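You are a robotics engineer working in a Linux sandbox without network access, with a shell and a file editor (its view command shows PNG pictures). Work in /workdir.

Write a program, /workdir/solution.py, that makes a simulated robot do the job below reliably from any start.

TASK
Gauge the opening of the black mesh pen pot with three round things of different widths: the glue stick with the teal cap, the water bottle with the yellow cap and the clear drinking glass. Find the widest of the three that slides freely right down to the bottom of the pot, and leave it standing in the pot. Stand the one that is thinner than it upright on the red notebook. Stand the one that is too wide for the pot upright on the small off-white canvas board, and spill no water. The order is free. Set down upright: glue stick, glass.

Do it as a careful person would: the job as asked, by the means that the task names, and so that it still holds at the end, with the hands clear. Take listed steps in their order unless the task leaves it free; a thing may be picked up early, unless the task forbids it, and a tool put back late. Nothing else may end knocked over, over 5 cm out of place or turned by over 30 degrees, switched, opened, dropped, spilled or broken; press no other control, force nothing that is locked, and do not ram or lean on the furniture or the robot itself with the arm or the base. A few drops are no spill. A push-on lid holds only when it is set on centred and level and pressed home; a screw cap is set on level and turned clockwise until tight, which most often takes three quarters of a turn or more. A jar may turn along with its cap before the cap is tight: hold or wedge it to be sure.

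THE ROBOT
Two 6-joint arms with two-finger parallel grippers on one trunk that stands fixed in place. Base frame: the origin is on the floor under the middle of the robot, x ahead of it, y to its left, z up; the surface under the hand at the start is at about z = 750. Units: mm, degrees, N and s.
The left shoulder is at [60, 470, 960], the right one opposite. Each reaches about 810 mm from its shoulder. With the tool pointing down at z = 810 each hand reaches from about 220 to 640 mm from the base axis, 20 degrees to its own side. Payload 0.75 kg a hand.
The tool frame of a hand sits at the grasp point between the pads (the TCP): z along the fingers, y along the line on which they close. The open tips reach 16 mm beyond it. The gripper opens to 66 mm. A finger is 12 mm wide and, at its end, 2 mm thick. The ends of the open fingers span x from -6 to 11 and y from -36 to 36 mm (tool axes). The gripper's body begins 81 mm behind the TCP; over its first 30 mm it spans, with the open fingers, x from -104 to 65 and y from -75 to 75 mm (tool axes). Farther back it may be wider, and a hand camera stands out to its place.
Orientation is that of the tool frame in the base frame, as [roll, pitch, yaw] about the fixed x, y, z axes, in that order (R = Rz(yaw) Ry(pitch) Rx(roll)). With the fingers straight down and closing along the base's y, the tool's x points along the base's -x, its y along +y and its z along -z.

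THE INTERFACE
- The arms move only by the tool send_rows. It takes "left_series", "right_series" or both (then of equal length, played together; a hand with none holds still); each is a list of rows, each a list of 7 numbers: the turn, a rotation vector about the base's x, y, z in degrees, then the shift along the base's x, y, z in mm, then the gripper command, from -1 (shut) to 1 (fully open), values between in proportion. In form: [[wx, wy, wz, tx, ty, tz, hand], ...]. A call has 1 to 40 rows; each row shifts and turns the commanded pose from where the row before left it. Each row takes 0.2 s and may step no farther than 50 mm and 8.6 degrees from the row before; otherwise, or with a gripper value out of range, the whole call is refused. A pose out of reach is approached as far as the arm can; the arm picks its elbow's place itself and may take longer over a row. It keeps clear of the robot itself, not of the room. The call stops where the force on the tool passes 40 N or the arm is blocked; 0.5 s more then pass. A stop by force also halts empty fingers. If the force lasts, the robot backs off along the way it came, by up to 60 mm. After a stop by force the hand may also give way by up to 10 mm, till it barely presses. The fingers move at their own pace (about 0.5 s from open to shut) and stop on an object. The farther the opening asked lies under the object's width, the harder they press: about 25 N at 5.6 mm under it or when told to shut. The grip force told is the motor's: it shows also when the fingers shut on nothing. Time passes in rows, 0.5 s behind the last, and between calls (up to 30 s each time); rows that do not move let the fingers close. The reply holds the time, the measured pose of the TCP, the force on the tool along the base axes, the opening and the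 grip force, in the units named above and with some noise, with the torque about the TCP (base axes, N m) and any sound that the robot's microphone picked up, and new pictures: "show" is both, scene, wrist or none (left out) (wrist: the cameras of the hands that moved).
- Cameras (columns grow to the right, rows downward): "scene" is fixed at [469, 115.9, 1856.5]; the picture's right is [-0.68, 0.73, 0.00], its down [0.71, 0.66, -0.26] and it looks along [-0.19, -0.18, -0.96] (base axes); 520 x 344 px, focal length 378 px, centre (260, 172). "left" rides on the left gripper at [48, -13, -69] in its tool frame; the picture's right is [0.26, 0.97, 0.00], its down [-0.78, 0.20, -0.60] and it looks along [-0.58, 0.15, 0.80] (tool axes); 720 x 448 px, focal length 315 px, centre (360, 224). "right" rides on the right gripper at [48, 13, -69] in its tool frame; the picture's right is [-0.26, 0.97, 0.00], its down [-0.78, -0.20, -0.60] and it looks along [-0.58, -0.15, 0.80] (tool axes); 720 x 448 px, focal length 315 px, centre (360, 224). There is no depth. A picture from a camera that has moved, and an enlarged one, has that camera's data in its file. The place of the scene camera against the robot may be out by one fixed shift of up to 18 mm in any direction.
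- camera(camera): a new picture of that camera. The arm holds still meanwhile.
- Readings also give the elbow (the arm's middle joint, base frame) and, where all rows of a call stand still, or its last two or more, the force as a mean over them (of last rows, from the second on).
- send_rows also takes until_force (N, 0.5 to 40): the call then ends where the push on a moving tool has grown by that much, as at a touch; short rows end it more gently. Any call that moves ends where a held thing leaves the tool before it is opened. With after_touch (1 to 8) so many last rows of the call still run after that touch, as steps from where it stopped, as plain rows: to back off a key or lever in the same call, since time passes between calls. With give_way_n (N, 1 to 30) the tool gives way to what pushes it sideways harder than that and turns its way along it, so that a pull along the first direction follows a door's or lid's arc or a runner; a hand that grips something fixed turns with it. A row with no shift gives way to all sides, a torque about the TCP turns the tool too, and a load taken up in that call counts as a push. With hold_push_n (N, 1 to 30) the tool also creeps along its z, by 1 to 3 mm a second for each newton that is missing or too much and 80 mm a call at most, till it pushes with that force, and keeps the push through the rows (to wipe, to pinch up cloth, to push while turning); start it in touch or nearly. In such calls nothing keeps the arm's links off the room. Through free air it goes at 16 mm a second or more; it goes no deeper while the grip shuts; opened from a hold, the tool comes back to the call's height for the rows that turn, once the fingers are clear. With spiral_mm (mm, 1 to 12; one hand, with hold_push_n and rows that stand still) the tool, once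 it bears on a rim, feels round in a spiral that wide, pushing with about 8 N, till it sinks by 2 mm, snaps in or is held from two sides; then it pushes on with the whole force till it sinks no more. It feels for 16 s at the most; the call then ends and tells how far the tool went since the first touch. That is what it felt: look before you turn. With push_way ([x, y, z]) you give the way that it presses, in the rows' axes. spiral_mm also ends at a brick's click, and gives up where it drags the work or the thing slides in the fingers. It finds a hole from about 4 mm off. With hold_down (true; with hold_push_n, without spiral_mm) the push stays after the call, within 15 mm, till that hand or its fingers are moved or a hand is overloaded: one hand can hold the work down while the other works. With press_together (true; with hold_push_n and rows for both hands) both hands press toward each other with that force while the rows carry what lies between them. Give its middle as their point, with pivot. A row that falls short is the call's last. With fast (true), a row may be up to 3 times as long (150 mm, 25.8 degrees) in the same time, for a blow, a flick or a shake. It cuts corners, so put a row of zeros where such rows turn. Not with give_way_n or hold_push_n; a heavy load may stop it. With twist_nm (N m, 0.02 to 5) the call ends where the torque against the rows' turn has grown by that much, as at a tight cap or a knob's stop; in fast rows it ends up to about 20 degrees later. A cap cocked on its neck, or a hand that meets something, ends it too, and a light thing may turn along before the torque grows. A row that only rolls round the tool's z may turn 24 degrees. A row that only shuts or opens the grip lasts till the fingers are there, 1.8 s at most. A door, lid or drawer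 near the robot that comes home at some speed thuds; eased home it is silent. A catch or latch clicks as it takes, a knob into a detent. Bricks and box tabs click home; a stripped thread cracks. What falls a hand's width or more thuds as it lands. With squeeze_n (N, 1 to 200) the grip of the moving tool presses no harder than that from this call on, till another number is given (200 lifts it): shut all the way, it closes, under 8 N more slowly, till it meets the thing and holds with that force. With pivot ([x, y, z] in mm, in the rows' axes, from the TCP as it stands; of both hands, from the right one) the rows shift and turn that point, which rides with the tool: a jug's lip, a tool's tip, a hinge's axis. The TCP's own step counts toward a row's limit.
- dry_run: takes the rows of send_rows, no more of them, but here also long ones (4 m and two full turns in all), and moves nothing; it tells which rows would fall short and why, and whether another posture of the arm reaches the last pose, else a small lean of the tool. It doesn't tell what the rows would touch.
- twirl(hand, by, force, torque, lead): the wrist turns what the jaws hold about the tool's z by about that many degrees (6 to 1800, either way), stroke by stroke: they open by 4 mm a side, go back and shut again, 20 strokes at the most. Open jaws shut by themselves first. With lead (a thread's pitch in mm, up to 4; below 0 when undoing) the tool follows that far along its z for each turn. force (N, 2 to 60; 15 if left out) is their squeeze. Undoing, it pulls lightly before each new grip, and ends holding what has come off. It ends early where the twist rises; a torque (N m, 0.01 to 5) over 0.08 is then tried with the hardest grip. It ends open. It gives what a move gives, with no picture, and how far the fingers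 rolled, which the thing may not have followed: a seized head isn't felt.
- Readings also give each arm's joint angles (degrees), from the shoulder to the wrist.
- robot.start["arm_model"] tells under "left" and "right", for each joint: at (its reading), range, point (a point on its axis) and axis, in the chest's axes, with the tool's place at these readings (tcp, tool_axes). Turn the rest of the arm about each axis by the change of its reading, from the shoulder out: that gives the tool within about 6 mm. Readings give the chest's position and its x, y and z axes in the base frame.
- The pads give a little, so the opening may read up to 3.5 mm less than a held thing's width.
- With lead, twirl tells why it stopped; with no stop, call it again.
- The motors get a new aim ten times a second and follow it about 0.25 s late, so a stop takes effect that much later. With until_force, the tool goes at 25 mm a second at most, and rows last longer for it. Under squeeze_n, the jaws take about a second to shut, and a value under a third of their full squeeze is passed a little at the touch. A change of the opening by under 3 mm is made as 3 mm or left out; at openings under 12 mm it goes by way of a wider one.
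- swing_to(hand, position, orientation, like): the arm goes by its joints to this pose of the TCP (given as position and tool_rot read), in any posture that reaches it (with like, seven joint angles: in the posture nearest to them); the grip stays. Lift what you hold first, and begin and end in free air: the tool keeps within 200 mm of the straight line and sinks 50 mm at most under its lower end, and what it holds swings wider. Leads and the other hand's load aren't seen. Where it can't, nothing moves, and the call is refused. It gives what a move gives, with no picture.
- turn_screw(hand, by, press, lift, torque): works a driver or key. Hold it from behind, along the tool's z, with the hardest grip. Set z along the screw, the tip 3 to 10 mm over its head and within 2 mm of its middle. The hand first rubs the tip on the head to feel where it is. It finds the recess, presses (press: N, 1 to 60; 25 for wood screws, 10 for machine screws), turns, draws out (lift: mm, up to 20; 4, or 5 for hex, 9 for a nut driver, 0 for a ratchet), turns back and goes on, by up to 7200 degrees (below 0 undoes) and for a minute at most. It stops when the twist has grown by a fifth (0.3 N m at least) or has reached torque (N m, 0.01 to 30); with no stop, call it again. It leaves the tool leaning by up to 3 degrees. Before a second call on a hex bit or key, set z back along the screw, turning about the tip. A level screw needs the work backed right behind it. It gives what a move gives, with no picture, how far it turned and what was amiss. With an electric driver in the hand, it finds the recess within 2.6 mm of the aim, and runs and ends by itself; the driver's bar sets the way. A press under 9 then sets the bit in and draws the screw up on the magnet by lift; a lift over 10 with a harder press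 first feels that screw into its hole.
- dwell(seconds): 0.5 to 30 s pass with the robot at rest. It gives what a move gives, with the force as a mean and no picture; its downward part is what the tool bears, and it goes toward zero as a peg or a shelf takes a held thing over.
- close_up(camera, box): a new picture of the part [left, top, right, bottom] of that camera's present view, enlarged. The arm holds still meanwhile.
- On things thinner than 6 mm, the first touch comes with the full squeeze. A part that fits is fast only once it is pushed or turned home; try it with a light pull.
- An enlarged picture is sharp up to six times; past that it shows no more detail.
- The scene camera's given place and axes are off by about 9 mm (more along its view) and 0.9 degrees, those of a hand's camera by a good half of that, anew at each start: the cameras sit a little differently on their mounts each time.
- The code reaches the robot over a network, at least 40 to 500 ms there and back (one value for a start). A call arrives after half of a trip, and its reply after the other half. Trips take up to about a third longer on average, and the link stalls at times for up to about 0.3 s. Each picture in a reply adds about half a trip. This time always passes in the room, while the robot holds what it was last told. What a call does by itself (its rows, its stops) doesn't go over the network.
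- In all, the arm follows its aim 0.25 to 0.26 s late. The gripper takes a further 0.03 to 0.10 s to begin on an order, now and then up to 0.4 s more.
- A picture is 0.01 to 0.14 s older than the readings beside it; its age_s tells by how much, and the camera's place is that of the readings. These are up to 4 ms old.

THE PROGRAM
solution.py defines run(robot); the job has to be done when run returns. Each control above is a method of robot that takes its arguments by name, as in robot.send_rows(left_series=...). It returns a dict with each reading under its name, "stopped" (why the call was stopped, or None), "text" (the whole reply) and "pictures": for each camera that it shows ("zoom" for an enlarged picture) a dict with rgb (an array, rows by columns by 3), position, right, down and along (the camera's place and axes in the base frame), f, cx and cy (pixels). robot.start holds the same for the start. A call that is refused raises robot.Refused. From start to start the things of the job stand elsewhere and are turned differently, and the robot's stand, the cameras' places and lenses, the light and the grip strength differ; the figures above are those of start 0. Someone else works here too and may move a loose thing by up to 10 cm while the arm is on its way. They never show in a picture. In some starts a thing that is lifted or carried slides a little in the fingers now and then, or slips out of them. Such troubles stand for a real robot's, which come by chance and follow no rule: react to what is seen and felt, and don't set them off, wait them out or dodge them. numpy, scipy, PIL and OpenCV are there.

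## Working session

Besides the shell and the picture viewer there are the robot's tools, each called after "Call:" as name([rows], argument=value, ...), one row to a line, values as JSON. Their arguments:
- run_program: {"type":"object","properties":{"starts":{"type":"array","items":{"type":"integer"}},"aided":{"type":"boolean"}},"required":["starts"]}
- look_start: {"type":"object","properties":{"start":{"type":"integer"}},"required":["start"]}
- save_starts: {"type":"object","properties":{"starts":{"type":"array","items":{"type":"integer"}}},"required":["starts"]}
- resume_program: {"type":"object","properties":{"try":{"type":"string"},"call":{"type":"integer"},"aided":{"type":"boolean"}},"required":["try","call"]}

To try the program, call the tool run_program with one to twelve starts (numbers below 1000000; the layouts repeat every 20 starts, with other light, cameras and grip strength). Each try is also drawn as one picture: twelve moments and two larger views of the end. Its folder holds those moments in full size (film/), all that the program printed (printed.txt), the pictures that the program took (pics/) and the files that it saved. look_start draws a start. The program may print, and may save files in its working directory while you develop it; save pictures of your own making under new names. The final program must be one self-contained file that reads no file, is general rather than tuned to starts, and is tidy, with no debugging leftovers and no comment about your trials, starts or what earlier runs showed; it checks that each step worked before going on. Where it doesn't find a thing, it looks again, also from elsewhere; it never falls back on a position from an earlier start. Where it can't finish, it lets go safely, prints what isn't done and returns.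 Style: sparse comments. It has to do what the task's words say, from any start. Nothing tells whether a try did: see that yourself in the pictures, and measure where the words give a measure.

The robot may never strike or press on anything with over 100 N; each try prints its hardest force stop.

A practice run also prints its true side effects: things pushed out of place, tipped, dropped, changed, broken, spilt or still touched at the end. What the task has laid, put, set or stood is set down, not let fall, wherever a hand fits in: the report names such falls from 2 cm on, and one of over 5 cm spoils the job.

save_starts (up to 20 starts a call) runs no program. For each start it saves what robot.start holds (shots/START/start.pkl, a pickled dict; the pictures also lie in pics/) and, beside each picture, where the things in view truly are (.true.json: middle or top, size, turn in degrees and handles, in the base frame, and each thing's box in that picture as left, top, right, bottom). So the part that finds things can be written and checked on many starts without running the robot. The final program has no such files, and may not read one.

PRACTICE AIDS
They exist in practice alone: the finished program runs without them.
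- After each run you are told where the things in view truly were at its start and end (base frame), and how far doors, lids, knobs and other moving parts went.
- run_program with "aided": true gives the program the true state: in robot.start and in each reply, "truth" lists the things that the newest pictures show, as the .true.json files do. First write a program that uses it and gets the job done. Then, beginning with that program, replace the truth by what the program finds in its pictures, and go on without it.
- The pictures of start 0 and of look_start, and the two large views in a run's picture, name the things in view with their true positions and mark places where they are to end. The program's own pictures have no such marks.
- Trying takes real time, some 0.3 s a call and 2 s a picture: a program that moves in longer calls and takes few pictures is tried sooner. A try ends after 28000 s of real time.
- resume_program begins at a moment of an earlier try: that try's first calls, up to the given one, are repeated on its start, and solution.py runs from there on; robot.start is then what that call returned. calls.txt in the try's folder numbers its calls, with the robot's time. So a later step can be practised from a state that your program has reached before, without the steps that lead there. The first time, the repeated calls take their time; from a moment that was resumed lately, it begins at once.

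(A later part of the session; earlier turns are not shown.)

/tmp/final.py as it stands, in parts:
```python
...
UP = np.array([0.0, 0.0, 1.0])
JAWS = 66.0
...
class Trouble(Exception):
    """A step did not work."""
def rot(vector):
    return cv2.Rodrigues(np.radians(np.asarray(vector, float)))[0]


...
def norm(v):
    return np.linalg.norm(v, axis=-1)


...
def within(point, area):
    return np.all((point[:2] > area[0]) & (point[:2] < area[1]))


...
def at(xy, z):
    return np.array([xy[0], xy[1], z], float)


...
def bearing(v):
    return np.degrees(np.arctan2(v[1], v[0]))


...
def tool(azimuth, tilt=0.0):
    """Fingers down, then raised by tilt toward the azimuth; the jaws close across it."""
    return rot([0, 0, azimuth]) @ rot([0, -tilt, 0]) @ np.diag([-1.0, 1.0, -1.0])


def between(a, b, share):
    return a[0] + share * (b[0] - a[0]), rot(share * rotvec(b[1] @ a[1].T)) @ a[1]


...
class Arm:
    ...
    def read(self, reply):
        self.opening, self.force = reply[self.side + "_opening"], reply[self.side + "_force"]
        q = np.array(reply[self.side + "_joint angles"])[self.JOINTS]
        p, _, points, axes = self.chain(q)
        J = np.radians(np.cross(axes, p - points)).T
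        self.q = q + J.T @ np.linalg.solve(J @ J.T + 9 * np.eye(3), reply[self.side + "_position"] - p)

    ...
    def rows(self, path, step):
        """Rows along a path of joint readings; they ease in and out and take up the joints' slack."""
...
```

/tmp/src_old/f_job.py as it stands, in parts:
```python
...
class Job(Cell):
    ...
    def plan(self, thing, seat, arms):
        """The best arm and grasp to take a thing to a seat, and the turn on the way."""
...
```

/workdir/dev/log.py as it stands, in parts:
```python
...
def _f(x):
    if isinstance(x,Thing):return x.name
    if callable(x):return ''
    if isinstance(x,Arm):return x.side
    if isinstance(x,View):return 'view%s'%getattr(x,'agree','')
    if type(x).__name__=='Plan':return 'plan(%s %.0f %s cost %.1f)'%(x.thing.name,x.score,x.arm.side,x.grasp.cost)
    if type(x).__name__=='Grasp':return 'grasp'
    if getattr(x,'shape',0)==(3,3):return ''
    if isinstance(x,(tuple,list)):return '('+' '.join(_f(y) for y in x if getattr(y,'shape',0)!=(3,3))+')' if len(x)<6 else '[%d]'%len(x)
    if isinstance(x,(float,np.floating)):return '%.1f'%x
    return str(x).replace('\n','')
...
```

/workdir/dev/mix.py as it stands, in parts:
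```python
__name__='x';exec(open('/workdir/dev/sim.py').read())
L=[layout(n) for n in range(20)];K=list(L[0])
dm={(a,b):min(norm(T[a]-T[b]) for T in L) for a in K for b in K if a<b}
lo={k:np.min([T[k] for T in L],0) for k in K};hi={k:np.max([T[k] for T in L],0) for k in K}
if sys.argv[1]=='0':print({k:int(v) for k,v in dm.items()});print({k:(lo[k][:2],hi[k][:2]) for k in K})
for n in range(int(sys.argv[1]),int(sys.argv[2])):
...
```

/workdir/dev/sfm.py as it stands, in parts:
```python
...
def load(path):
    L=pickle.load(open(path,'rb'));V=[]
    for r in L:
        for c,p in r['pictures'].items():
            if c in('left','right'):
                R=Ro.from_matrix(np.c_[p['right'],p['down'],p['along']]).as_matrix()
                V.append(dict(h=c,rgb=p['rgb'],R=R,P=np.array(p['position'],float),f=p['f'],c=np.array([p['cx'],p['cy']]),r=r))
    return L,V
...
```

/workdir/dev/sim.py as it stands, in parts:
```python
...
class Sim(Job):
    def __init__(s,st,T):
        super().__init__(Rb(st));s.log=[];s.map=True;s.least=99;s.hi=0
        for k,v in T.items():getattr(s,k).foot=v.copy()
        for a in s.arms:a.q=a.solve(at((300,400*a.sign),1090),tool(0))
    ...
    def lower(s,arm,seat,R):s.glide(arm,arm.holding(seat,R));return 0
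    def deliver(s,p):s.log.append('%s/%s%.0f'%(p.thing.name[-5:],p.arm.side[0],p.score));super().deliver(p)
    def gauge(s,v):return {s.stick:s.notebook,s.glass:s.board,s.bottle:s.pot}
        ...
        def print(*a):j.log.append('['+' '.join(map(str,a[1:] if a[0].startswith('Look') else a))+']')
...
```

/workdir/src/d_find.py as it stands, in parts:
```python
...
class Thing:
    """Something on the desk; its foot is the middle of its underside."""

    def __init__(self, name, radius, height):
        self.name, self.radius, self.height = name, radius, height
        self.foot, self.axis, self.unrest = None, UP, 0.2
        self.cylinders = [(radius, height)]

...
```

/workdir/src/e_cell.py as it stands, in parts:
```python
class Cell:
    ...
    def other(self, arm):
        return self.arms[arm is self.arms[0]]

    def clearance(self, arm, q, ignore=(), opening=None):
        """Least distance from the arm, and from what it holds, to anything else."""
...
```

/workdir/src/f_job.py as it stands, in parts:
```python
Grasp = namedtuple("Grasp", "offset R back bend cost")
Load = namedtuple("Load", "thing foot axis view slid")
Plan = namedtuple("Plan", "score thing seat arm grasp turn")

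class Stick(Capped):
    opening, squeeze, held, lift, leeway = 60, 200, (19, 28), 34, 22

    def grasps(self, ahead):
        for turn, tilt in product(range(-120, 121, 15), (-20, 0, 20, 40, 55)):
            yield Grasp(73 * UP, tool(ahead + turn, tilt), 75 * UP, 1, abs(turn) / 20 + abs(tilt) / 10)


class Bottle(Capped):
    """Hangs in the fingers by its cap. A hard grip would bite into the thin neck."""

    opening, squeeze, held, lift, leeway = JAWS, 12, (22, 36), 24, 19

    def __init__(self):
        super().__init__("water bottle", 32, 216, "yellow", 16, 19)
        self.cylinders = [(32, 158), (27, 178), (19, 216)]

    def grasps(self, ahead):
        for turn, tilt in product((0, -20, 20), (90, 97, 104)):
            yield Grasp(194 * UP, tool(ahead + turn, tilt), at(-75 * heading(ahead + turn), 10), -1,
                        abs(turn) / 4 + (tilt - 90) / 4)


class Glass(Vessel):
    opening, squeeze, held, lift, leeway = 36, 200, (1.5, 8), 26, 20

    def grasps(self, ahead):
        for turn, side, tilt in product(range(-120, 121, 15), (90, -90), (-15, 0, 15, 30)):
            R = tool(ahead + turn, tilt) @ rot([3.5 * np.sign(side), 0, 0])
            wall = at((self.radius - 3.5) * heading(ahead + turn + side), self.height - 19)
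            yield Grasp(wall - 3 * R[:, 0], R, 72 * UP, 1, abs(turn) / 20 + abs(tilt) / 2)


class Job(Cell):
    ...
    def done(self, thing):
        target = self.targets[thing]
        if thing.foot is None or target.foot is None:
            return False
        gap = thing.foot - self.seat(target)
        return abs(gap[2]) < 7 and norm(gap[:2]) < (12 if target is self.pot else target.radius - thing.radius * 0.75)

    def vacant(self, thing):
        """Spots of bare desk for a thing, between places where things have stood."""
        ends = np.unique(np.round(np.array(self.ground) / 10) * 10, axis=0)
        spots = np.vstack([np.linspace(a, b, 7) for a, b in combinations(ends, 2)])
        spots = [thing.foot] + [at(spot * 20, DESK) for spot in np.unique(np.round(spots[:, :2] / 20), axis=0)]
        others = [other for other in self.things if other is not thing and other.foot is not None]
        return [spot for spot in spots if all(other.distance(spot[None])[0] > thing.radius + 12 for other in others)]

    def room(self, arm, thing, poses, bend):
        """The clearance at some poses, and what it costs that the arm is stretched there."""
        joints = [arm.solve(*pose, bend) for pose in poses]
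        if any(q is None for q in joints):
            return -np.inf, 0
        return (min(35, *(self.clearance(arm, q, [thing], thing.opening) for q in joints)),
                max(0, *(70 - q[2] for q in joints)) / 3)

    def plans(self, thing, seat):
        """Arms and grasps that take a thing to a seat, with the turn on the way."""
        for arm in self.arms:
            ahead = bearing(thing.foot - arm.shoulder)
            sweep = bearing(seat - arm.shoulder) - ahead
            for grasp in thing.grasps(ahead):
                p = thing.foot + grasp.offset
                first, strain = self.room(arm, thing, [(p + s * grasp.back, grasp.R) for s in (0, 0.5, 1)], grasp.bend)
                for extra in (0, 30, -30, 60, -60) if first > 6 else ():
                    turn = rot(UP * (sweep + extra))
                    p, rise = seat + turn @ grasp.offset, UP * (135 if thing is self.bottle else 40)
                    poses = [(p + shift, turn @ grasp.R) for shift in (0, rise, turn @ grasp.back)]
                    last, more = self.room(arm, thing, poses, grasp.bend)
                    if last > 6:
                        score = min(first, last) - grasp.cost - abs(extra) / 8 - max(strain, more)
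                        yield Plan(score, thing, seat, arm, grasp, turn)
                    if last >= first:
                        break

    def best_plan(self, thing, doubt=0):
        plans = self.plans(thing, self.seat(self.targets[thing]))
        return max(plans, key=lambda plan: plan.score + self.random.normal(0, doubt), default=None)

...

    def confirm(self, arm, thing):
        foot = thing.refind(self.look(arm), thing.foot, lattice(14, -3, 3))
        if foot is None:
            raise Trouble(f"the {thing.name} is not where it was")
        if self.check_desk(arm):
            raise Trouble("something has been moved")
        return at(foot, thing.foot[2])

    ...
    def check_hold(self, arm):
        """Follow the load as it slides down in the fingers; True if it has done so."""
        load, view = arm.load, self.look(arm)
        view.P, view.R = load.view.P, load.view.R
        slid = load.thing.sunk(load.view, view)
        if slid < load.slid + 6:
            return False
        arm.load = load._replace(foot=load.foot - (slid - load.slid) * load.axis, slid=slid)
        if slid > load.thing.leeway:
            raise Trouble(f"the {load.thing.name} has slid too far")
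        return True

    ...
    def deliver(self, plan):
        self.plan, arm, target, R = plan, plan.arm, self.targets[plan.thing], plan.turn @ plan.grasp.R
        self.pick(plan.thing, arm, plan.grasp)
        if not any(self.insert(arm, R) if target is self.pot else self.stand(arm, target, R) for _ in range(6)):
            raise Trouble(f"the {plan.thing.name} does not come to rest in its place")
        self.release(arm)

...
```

```bash
cd /workdir; pkill -f dev/mix.py; python - <<'EOF'
def sub(f,a,b):
    s=open(f).read(); assert s.count(a)==1,(f,a,s.count(a)); open(f,'w').write(s.replace(a,b))
F='src/f_job.py'
sub(F,'"score thing seat arm grasp turn"','"score thing target arm grasp turn"')
sub(F,'''    opening, squeeze, held, lift, leeway = 60, 200, (19, 28), 34, 22
''','''    opening, squeeze, held, lift, leeway, reach = 60, 200, (19, 28), 34, 22, 780
''')
sub(F,'''    opening, squeeze, held, lift, leeway = JAWS, 12, (22, 36), 24, 19
''','''    opening, squeeze, held, lift, leeway, reach = JAWS, 12, (22, 36), 24, 19, 688
''')
sub(F,'''    opening, squeeze, held, lift, leeway = 36, 200, (1.5, 8), 26, 20
''','''    opening, squeeze, held, lift, leeway, reach = 36, 200, (1.5, 8), 26, 20, 688
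''')
sub(F,'''        if any(q is None for q in joints):
            return -np.inf, 0
        return (min(35, *(self.clearance(arm, q, [thing], thing.opening) for q in joints)),
                max(0, *(70 - q[2] for q in joints)) / 3)

    def plans(self, thing, seat):
        """Arms and grasps that take a thing to a seat, with the turn on the way."""
        for arm in self.arms:
''','''        spare = thing.reach - norm((poses[0][0] - arm.shoulder)[:2])
        if spare < 0 or any(q is None for q in joints):
            return -np.inf, 0
        return (min(35, *(self.clearance(arm, q, [thing], thing.opening) for q in joints)),
                max(0, 14 - spare / 5, *((70 - q[2]) / 3 for q in joints)))

    def plans(self, thing, target):
        """Arms and grasps that take a thing to a target, with the turn on the way."""
        seat = self.seat(target)
        for arm in self.arms:
''')
sub(F,'(135 if thing is self.bottle else 40)','(135 if target is self.pot else 40)')
sub(F,'yield Plan(score, thing, seat, arm, grasp, turn)','yield Plan(score, thing, target, arm, grasp, turn)')
s=open(F).read();a=s.index('    def best_plan');b=s.index('    def confirm')
s=s[:a]+'''    def best_plan(self, thing, target, doubt=0):
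        return max(self.plans(thing, target), key=lambda plan: plan.score + self.random.normal(0, doubt), default=None)

    def options(self, thing, doubt):
        """The direct move, or else moves to bare spots from where a hand can go on."""
        direct = self.best_plan(thing, self.targets[thing], doubt)
        if direct:
            return [direct]
        spots = self.random.permutation(self.vacant(thing)[1:])[:24]
        plans = filter(None, (self.best_plan(thing, Thing("desk", 0, 0, spot)) for spot in spots))
        return [plan._replace(score=plan.score - 50) for plan in plans]

    def prospect(self, plan, things):
        """How well a move goes, and the other moves after it. The tall bottle is best left till last."""
        foot, plan.thing.foot = plan.thing.foot, self.seat(plan.target)
        later = [self.best_plan(thing, self.targets[thing]) for thing in things if not self.done(thing)]
        plan.thing.foot = foot
        return plan.score + sum(other.score if other else -60 for other in later) - 8 * (plan.target is self.pot)

    def choose(self, things, doubt):
        """The next move; after failures, chance has a say."""
        things = [thing for thing in things if thing.foot is not None and self.targets[thing].foot is not None]
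        plans = [plan for thing in things for plan in self.options(thing, doubt)]
        if not plans:
            raise Trouble("nothing that is left can be found and reached")
        return max(plans, key=lambda plan: self.prospect(plan, things) + self.random.normal(0, 3 * doubt))

'''+s[b:]
open(F,'w').write(s)
sub(F,'plan, plan.arm, self.targets[plan.thing], plan.turn','plan, plan.arm, plan.target, plan.turn')
sub('src/d_find.py','''    def __init__(self, name, radius, height):
        self.name, self.radius, self.height = name, radius, height
        self.foot, self.axis, self.unrest = None, UP, 0.2
''','''    def __init__(self, name, radius, height, foot=None):
        self.name, self.radius, self.height = name, radius, height
        self.foot, self.axis, self.unrest = foot, UP, 0.2
''')
sub('dev/sim.py',"s.log.append('%s/%s%.0f'%(p.thing.name[-5:],p.arm.side[0],p.score))","s.log.append('%s/%s%.0f%s'%(p.thing.name[-5:],p.arm.side[0],p.score,'[>%d,%d]'%tuple(p.target.foot[:2]) if p.target.name=='desk' else ''))")
sub('dev/log.py',"'plan(%s %.0f %s cost %.1f)'%(x.thing.name,x.score,x.arm.side,x.grasp.cost)","'plan(%s %.0f %s cost %.1f > %s)'%(x.thing.name,x.score,x.arm.side,x.grasp.cost,x.target.name)")
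s=open('dev/mix.py').read()
a=s.index("if sys.argv[1]=='0'");b=s.index('    j=Sim')
s=s[:a]+'''RG=dict(board=(350,-400,500,-215),bottle=(350,-160,560,60),glass=(335,-260,525,-15),notebook=(365,325,490,490),pot=(365,5,540,240),stick=(345,75,590,225))
OFF=[r[0] for r in pickle.load(open('/tmp/rows.pkl','rb'))]
for n in (range(int(sys.argv[1]),int(sys.argv[2])) if ',' not in sys.argv[1] else [int(x) for x in sys.argv[1].split(',') if x]):
    rng=np.random.default_rng(n)
    while True:
        E=OFF[rng.integers(20)];T={k:at(rng.uniform(RG[k][:2],RG[k][2:])+E,750) for k in K}
        if all(norm(T[a]-T[b])>0.9*min(d,170) for (a,b),d in dm.items()) and all(within(T[k],np.array([lo[k][:2]-20,hi[k][:2]+20])) for k in K):break
'''+s[b:]
open('dev/mix.py','w').write(s)
EOF
(timeout 560 python dev/mix.py 0 100 > /tmp/mix1.txt 2>&1 & timeout 560 python dev/mix.py 100 200 > /tmp/mix2.txt 2>&1; wait); cat /tmp/mix1.txt /tmp/mix2.txt
```

```text
3 glass/r26 stick/l34 ottle/l24 least 12 carry/stand/glass hi 109 17s
   stick[376 191] notebook[314 328] bottle[ 360 -114] pot[394  96] glass[307 -37] board[ 308 -335]
17 ottle/r-16[>360,-60] stick/l32 glass/r35 ottle/l32 least 31 withdraw/clear_hands/glue stick hi 34 40s
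   stick[384 108] notebook[411 310] bottle[ 431 -115] pot[471 128] glass[ 337 -247] board[ 440 -434]
20 glass/r25 ottle/r23 [nothing that is left can be found and reached] [Not done: glue stick] least 22 carry/stand/glass hi 26 22s
   stick[552  52] notebook[414 425] bottle[ 355 -175] pot[452  61] glass[519 -90] board[ 447 -444]
24 ottle/r-22[>400,-40] ottle/l32 stick/l24 [there is no free way] glass/r34 stick/l18 [Not done: glue stick] least 25 travel/clear_hands/ hi 34 132s
   stick[474  37] notebook[373 350] bottle[492 -78] pot[368 161] glass[ 346 -132] board[ 328 -410]
25 glass/r35 ottle/r28 [nothing that is left can be found and reached] [Not done: glue stick] least 22 carry/stand/glass hi 26 25s
   stick[537  47] notebook[432 373] bottle[ 515 -148] pot[437  43] glass[ 361 -144] board[ 433 -356]
27 ottle/r-15[>320,60] stick/l27 glass/r34 ottle/l32 least 32 carry/stand/water bottle hi 34 37s
   stick[297 172] notebook[349 435] bottle[ 505 -117] pot[489 188] glass[357 -50] board[ 331 -306]
31 glass/r28 ottle/l28 stick/r-30[>400,-80] stick/l24 least 13 carry/stand/glue stick hi 34 29s
   stick[446  29] notebook[368 399] bottle[395 -71] pot[389 102] glass[ 449 -144] board[ 434 -294]
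33 ottle/r-26[>420,-80] stick/l30 glass/r34 ottle/l24 least 24 pick/deliver/water bottle hi 34 43s
   stick[380  36] notebook[385 343] bottle[ 452 -154] pot[474  97] glass[ 375 -216] board[ 489 -358]
100 glass/r35 ottle/l18 stick/r-43[>460,-20] stick/l29 least 17 pick/deliver/glue stick hi 34 23s
   stick[487  64] notebook[431 389] bottle[455 -90] pot[451 139] glass[ 520 -263] board[ 398 -340]
112 ottle/r-19[>440,0] stick/l30 glass/r33 ottle/l31 least 34 release/deliver/water bottle hi 34 30s
   stick[573 130] notebook[467 415] bottle[ 489 -176] pot[375 149] glass[342 -91] board[ 406 -410]
113 ottle/r-18[>500,-40] stick/l33 glass/r34 ottle/l21 least 20 carry/stand/glass hi 34 35s
   stick[381  66] notebook[455 410] bottle[ 517 -164] pot[524 156] glass[369 -69] board[ 463 -411]
114 ottle/r-16[>360,40] stick/l27 glass/r34 ottle/l29 least 21 carry/stand/water bottle hi 34 35s
   stick[520  62] notebook[442 434] bottle[ 547 -193] pot[367 163] glass[364 -67] board[ 399 -421]
116 ottle/r-15[>420,-40] stick/l24 glass/r35 ottle/l30 least 22 carry/stand/glue stick hi 34 23s
   stick[575  28] notebook[399 431] bottle[484 -75] pot[387 135] glass[ 460 -261] board[ 474 -432]
146 stick/l35 glass/r29 [there is no free way] ottle/r27 least 14 carry/stand/glass hi 174 32s
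   stick[387  88] notebook[357 424] bottle[ 333 -185] pot[441 -25] glass[298 -80] board[ 350 -430]
148 ottle/r-21[>360,0] stick/l20 glass/r34 ottle/l32 least 22 travel/clear_hands/ hi 34 42s
   stick[529 130] notebook[423 339] bottle[ 466 -102] pot[423 169] glass[ 333 -155] board[ 417 -285]
```

```bash
cd /workdir; cat > dev/t33.py <<'EOF'
__name__='x';exec(open('/workdir/dev/sim.py').read())
C=[dict(stick=(552,52),pot=(452,61)),dict(stick=(537,47),pot=(437,43)),dict(stick=(568,53),pot=(509,130)),dict(stick=(499,117),pot=(411,120)),dict(stick=(474,37),pot=(368,161)),dict(stick=(487,64),pot=(451,139)),dict(stick=(446,29),pot=(389,102))]
for c in C:
    j=Sim(pickle.load(open('/workdir/shots/0/start.pkl','rb')),{k:at(v,750) for k,v in c.items()});th=j.stick
    for arm in j.arms:
        ahead=bearing(th.foot-arm.shoulder);o=[]
        for h,bend,tilts in((73,1,(-20,0,20,40,55)),(73,1,range(0,66,5)),(84,1,range(0,66,5)),(84,-1,(60,65,70,75,80))):
            best=(-99,)
            for turn,tilt in product(range(-120,121,10),tilts):
                R=tool(ahead+turn,tilt);p=th.foot+h*UP
                f,s=j.room(arm,th,[(p+k*75*UP,R) for k in(0,.5,1)],bend)
                if f>best[0]:best=(f,turn,tilt,s)
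            o.append(' '.join('%.0f'%x for x in best))
        print(c,arm.side[0],' | '.join(o))
EOF
python dev/t33.py
```

```text
{'stick': (552, 52), 'pot': (452, 61)} l 3 -50 55 4 | 4 -50 60 3 | 11 -10 20 12 | 4 -50 65 3
{'stick': (552, 52), 'pot': (452, 61)} r -99 | -99 | -7 10 50 7 | -7 20 60 5
{'stick': (537, 47), 'pot': (437, 43)} l 11 -50 55 3 | 13 -50 65 2 | 13 -50 65 2 | 13 -50 70 2
{'stick': (537, 47), 'pot': (437, 43)} r -14 20 55 4 | -14 20 50 6 | -1 10 40 10 | -12 20 60 3
{'stick': (568, 53), 'pot': (509, 130)} l -8 20 40 2 | 3 20 25 11 | 11 20 25 12 | -15 40 60 1
{'stick': (568, 53), 'pot': (509, 130)} r -99 | -99 | -99 | -99
{'stick': (499, 117), 'pot': (411, 120)} l 28 -120 0 8 | 31 -120 5 10 | 27 -120 5 11 | 9 -70 65 0
{'stick': (499, 117), 'pot': (411, 120)} r -99 | -99 | -99 | -99
{'stick': (474, 37), 'pot': (368, 161)} l 35 -120 -20 9 | 35 -70 20 12 | 35 -70 20 12 | 35 60 60 1
{'stick': (474, 37), 'pot': (368, 161)} r 35 -30 40 4 | 35 -30 30 9 | 35 -40 30 12 | 35 -30 60 0
{'stick': (487, 64), 'pot': (451, 139)} l 1 120 -20 7 | 13 0 5 10 | 24 -30 5 12 | -5 70 60 4
{'stick': (487, 64), 'pot': (451, 139)} r 17 30 55 3 | 19 30 45 7 | 20 30 40 10 | 17 30 60 2
{'stick': (446, 29), 'pot': (389, 102)} l 5 30 20 2 | 16 20 5 10 | 26 20 5 10 | -12 70 60 4
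{'stick': (446, 29), 'pot': (389, 102)} r 33 50 40 5 | 35 50 25 12 | 35 50 25 12 | 30 50 60 1
```

```bash
cd /workdir; python - <<'EOF'
def sub(f,a,b):
    s=open(f).read(); assert s.count(a)==1,(f,a,s.count(a)); open(f,'w').write(s.replace(a,b))
F='src/f_job.py'
sub(F,'lift, leeway, reach = 60, 200, (19, 28), 34, 22, 780','lift, reach = 60, 200, (19, 28), 34, 780')
sub(F,'lift, leeway, reach = JAWS, 12, (22, 36), 24, 19, 688','lift, reach = JAWS, 12, (22, 36), 24, 688')
sub(F,'lift, leeway, reach = 36, 200, (1.5, 8), 26, 20, 688','lift, reach = 36, 200, (1.5, 8), 26, 688')
sub(F,'if slid > load.thing.leeway:','if slid > load.thing.height - self.plan.grasp.offset[2]:')
sub(F,'''        for turn, tilt in product(range(-120, 121, 15), (-20, 0, 20, 40, 55)):
            yield Grasp(73 * UP, tool(ahead + turn, tilt), 75 * UP, 1, abs(turn) / 20 + abs(tilt) / 10)
''','''        for turn, tilt, rise in product(range(-120, 121, 12), (-20, 0, 10, 20, 30, 40, 55), (0, 10)):
            yield Grasp((73 + rise) * UP, tool(ahead + turn, tilt), 75 * UP, 1, abs(turn) / 20 + abs(tilt) / 10 + rise)
''')
s=open(F).read();a=s.index('    def plans');b=s.index('    def best_plan')
s=s[:a]+'''    def plans(self, thing, target):
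        """Arms and grasps that take a thing to a target, with the turn on the way."""
        seat, rise = self.seat(target), UP * (135 if target is self.pot else 35)
        for arm in self.arms:
            ahead = bearing(thing.foot - arm.shoulder)
            sweep = bearing(seat - arm.shoulder) - ahead
            for grasp in thing.grasps(ahead):
                p = thing.foot + grasp.offset
                first, strain = self.room(arm, thing, [(p + s * grasp.back, grasp.R) for s in (0, 0.5, 1)], grasp.bend)
                for extra in (0, 30, -30, 60, -60) if first > 6 else ():
                    turn = rot(UP * (sweep + extra))
                    end, R = seat + turn @ grasp.offset, turn @ grasp.R
                    last, more = self.room(arm, thing, [(end + s, R) for s in (0, rise, turn @ grasp.back)], grasp.bend)
                    if last > 6:
                        way = [between((p + rise, grasp.R), (end + rise, R), s) for s in (0.25, 0.5, 0.75)]
                        hindrance = np.clip(10 - self.room(arm, thing, way, grasp.bend)[0], 0, 60) / 4
                        score = min(first, last) - grasp.cost - abs(extra) / 8 - max(strain, more) - hindrance
                        yield Plan(score, thing, target, arm, grasp, turn)
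                    if last >= first:
                        break

'''+s[b:]
open(F,'w').write(s)
EOF
(timeout 570 python dev/mix.py 3,20,24,25,31, > /tmp/mix1.txt 2>&1 & timeout 570 python dev/mix.py 100,146,116,148, > /tmp/mix2.txt 2>&1; wait); cat /tmp/mix1.txt /tmp/mix2.txt
```

```text
3 glass/r17 stick/l34 ottle/l24 least 12 carry/stand/glass hi 109 26s
   stick[376 191] notebook[314 328] bottle[ 360 -114] pot[394  96] glass[307 -37] board[ 308 -335]
24 ottle/r-19[>360,20] stick/l17 glass/r34 ottle/l29 least 31 pick/deliver/water bottle hi 34 70s
   stick[474  37] notebook[373 350] bottle[492 -78] pot[368 161] glass[ 346 -132] board[ 328 -410]
end
116 ottle/r-15[>420,-40] glass/r35 stick/l22 ottle/l30 least 35 carry/stand/glue stick hi 34 38s
   stick[575  28] notebook[399 431] bottle[484 -75] pot[387 135] glass[ 460 -261] board[ 474 -432]
148 ottle/r-21[>380,0] stick/l20 glass/r34 ottle/l32 least 22 travel/clear_hands/ hi 34 65s
   stick[529 130] notebook[423 339] bottle[ 466 -102] pot[423 169] glass[ 333 -155] board[ 417 -285]
end
```

```bash
cd /workdir; python - <<'EOF'
F='src/f_job.py'
s=open(F).read();a=s.index('    def options');b=s.index('    def choose')
s=s[:a]+'''    def options(self, thing, doubt):
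        """The direct move, or else moves to bare spots from where a hand can go on."""
        direct = self.best_plan(thing, self.targets[thing], doubt)
        if direct:
            return [direct]
        spots = self.random.permutation(self.vacant(thing)[1:])[:24]
        plans = filter(None, (self.best_plan(thing, Thing("desk", 0, 0, spot)) for spot in spots))
        plans = sorted(plans, key=lambda plan: self.prospect(plan, [thing]))[-4:]
        return [plan._replace(score=plan.score - 55) for plan in plans]

    def prospect(self, plan, things):
        """How well a move goes, with the other moves after it in their best order. The bottle had better come last."""
        foot, plan.thing.foot = plan.thing.foot, self.seat(plan.target)
        left = [thing for thing in things if not self.done(thing)]
        later = filter(None, (self.best_plan(thing, self.targets[thing]) for thing in left))
        rest = max((self.prospect(other, left) for other in later), default=-60 * len(left))
        plan.thing.foot = foot
        return plan.score + rest - 3 * len(left) * (plan.target is self.pot)

'''+s[b:]
open(F,'w').write(s)
EOF
(timeout 570 python dev/sim.py plain 0 0 10 > /tmp/s1.txt 2>&1 & timeout 570 python dev/sim.py plain 0 10 20 > /tmp/s2.txt 2>&1; wait); cat /tmp/s1.txt /tmp/s2.txt; (nohup python dev/mix.py 0 150 > /tmp/mix1.txt 2>&1 &); (nohup python dev/mix.py 150 300 > /tmp/mix2.txt 2>&1 &); cat src/*.py dev/log.py > solution.py
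```

```text
0  glass/r33 stick/l31 ottle/r32 least 35 withdraw/clear_hands/glue stick hi 34 14s
1  stick/l34 glass/r35 ottle/l28 least 22 travel/clear_hands/ hi 34 26s
2  stick/l33 ottle/l22 glass/r35 least 25 carry/insert/water bottle hi 34 20s
3  glass/r35 stick/l34 ottle/l28 least 33 carry/stand/glue stick hi 34 19s
4  stick/l35 glass/r35 ottle/l30 least 41 pick/deliver/water bottle hi 34 25s
5  stick/l33 ottle/r29 glass/r34 least 31 travel/watch/water bottle hi 34 20s
6  stick/l35 ottle/l32 glass/r31 least 23 travel/clear_hands/ hi 34 22s
7  stick/l29 glass/r34 ottle/r32 least 39 lower/insert/water bottle hi 34 15s
8  ottle/l31 stick/l22 glass/r35 least 26 carry/stand/glue stick hi 34 26s
9  stick/l9 glass/r35 ottle/l29 least 20 pick/deliver/glue stick hi 34 16s
10  stick/l34 ottle/r31 glass/r35 least 30 lower/insert/water bottle hi 34 20s
11  stick/l25 glass/r35 ottle/l32 least 31 lower/insert/water bottle hi 34 18s
12  stick/l35 ottle/r32 glass/r35 least 35 pick/deliver/water bottle hi 34 23s
13  stick/l35 ottle/r21 glass/r35 least 32 travel/watch/water bottle hi 34 23s
14  stick/l34 glass/r32 ottle/r26 least 26 travel/clear_hands/ hi 34 27s
15  stick/l33 glass/r34 ottle/l25 least 37 pick/deliver/glue stick hi 34 16s
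16  stick/l29 glass/r35 ottle/r29 least 39 lower/insert/water bottle hi 34 14s
17  stick/l32 ottle/l25 glass/r35 least 31 lower/insert/water bottle hi 34 25s
18  stick/l33 glass/r35 ottle/r32 least 34 lower/insert/water bottle hi 34 17s
19  stick/l35 glass/r35 ottle/r32 least 27 travel/pick/glass hi 34 25s
```

```bash
cd /workdir; python - <<'EOF'
import re,glob,collections,numpy as np
S=collections.defaultdict(list)
for p in glob.glob('runs/02[5-8]_start*/out.txt')+glob.glob('runs/021_start*/out.txt'):
    m=collections.defaultdict(float)
    for l in open(p):
        if ' disturbed ' in l:
            for k,v in re.findall(r'(tick|ttle|lass|pot|book|oard) (\d\.\d\d)',l):m[k]=max(m[k],float(v))
    for k,v in m.items():S[k].append(v)
for k,v in S.items():print(k,len(v),np.sort(v)[::-1][:14])
EOF
cat dev/t16.py | head -40; grep -A6 "MOVED [4-9][0-9]" runs/015_start15/out.txt runs/016_start105/out.txt | cut -c1-170 | head -24
```

```text
tick 34 [0.13 0.13 0.12 0.09 0.06 0.06 0.05 0.04 0.04 0.04 0.03 0.03 0.03 0.03]
lass 34 [0.74 0.6  0.59 0.58 0.57 0.56 0.56 0.55 0.53 0.38 0.37 0.34 0.33 0.11]
pot 34 [0.15 0.14 0.13 0.12 0.12 0.12 0.12 0.12 0.11 0.1  0.1  0.1  0.1  0.1 ]
book 34 [0.39 0.36 0.24 0.16 0.16 0.16 0.14 0.13 0.12 0.12 0.11 0.1  0.1  0.1 ]
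oard 34 [0.26 0.21 0.14 0.13 0.13 0.12 0.12 0.12 0.09 0.09 0.09 0.08 0.08 0.08]
ttle 34 [0.19 0.17 0.17 0.15 0.15 0.14 0.14 0.14 0.13 0.13 0.13 0.12 0.12 0.11]
exec(open('/workdir/dev/off.py').read())
NM={'glue stick':'glue stick','water bottle':'water bottle','pen pot':'pen pot','glass':'brush water glass','notebook':'notebook','canvas board':'small canvas board'}
def change(before,after,thing,shown,mode):
    mask=shown&after.silhouette(thing.skin(thing.foot,thing.axis,30 if thing.height<20 else 5))
    pixels,b=np.argwhere(mask),after.detail[mask]
    mid=(thing.foot+thing.top)/2
    drift=(before.project(mid)-after.project(mid))[::-1]
    out=[]
    for s in ([(0,0)] if mode==0 else product((-0.7,0,0.7),repeat=2)):
        a=ndimage.map_coordinates(before.detail,(pixels+drift+s).T,order=1)
        out.append((a-b)@(a-b)/(a@a+b@b+0.0003*len(a)+0.1))
    return min(out),len(b)
rows=[]
for path in sorted(glob.glob('runs/01[56]_*')):
    r=Run(path);ev=r.d['ev'];cache={}
    D=[(n,a) for name,n,a in ev if name=='disturbed']
    if len(D)>30:D=D[::len(D)//20]
    for n,args in D:
        v=r.view(n);m=[k for name,k,a in ev if name=='locate' and k<n][-1];m=[i for i in r.pics if i<=m+1 and r.L[i][1]['camera']==v.arm.side][-1]
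        w=cache.get(m) or cache.setdefault(m,r.view(m));T0,T1=r.truth(m),r.truth(n)
        shown=cv2.erode(w.clear*v.clear,np.ones((7,7)))>0
        h=[t for t in r.job.things if t.name in args][0]
        f0,f1=(at(T[NM[h.name]]['centre'],T[NM[h.name]]['foot_top_z'][0]) for T in(T0,T1))
        for t in r.job.things:
            t.foot=at(T0[NM[t.name]]['centre'],T0[NM[t.name]]['foot_top_z'][0]);d=norm(np.subtract(T0[NM[t.name]]['centre'],T1[NM[t.name]]['centre']))
            s=shown&~v.silhouette(h.skin(f1-15*UP,UP,25))
            if t is not h:s&=~v.silhouette(h.skin(f0-15*UP,UP,25))
            elif d<60:continue
            rows.append((path[5:],n,t.name,t is h,d,*change(w,v,t,s,0),change(w,v,t,s,1)[0]))
pickle.dump(rows,open('v/t16.pkl','wb'))
neg=[x for x in rows if x[4]<3];pos=[x for x in rows if x[4]>=3]
for k in(5,7):print('neg',np.round(np.percentile([x[k] for x in neg],[50,90,99,100])*100),'pos',np.round(np.percentile([x[k] for x in pos if x[6]>300],[0,5,10,25,50])*100))
for x in sorted(neg,key=lambda x:-x[7])[:12]:print('N',*x[:4],'%.0f %.2f %d %.2f'%x[4:])
for x in sorted([x for x in pos if x[6]>300],key=lambda x:x[7])[:12]:print('P',*x[:4],'%.0f %.2f %d %.2f'%x[4:])
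for x in pos:
    if not x[3]:print('M',*x[:4],'%.0f %.2f %d %.2f'%x[4:])
runs/015_start15/out.txt: 271 c117       ~ pot [449 109 750   0] MOVED 78
runs/015_start15/out.txt- 274 c119   confirm left glue stick -> [525.2 126.1 751.1] [1. 0. 1.]0.29
runs/015_start15/out.txt- 276 c121   confirm left glue stick -> [525.2 126.1 751.1] [0. 0. 1.]0.31
runs/015_start15/out.txt- 281 c123       ~ pot [447 110 750   0] MOVED 2
runs/015_start15/out.txt- 281 c123   settle ->  err [1.3 0.  0.9] 0.3 calls 1
runs/015_start15/out.txt- 283 c125  pick glue stick left grasp ->  [-1.  2.  2.]0.30
runs/015_start15/out.txt- 287 c126      ~ stick [530 126 776   1] 
--
runs/016_start105/out.txt:1678 c860      ~ book [468 354 750   0] MOVED 73
runs/016_start105/out.txt-1678 c860  release left ->  
runs/016_start105/out.txt-1678 c860 put_down left ->  
runs/016_start105/out.txt-1748 c893 locate ->  stick [461.  179.  750.1] ottle [479.   -3.6 754.2] glass [ 477. -338.  750.] n pot [480.   -1.2 750. ] ebook [463. 356. 75
runs/016_start105/out.txt-   TRUE stick [466 179 751   0] book [468 354 750   0] bottle [481  -3 754   0] pot [484  -3 750   0] glass [ 475 -336  752    1] board [ 475 -3
runs/016_start105/out.txt-1748 c893 choose (glue stick) 3 -> plan(glue stick 35 left cost 0.0) 
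runs/016_start105/out.txt-1760 c898    disturbed left glue stick -> () ttle 0.07/6616 lass 0.22/9851  pot 0.05/3907 book 0.08/1972 oard 0.21/16611
```

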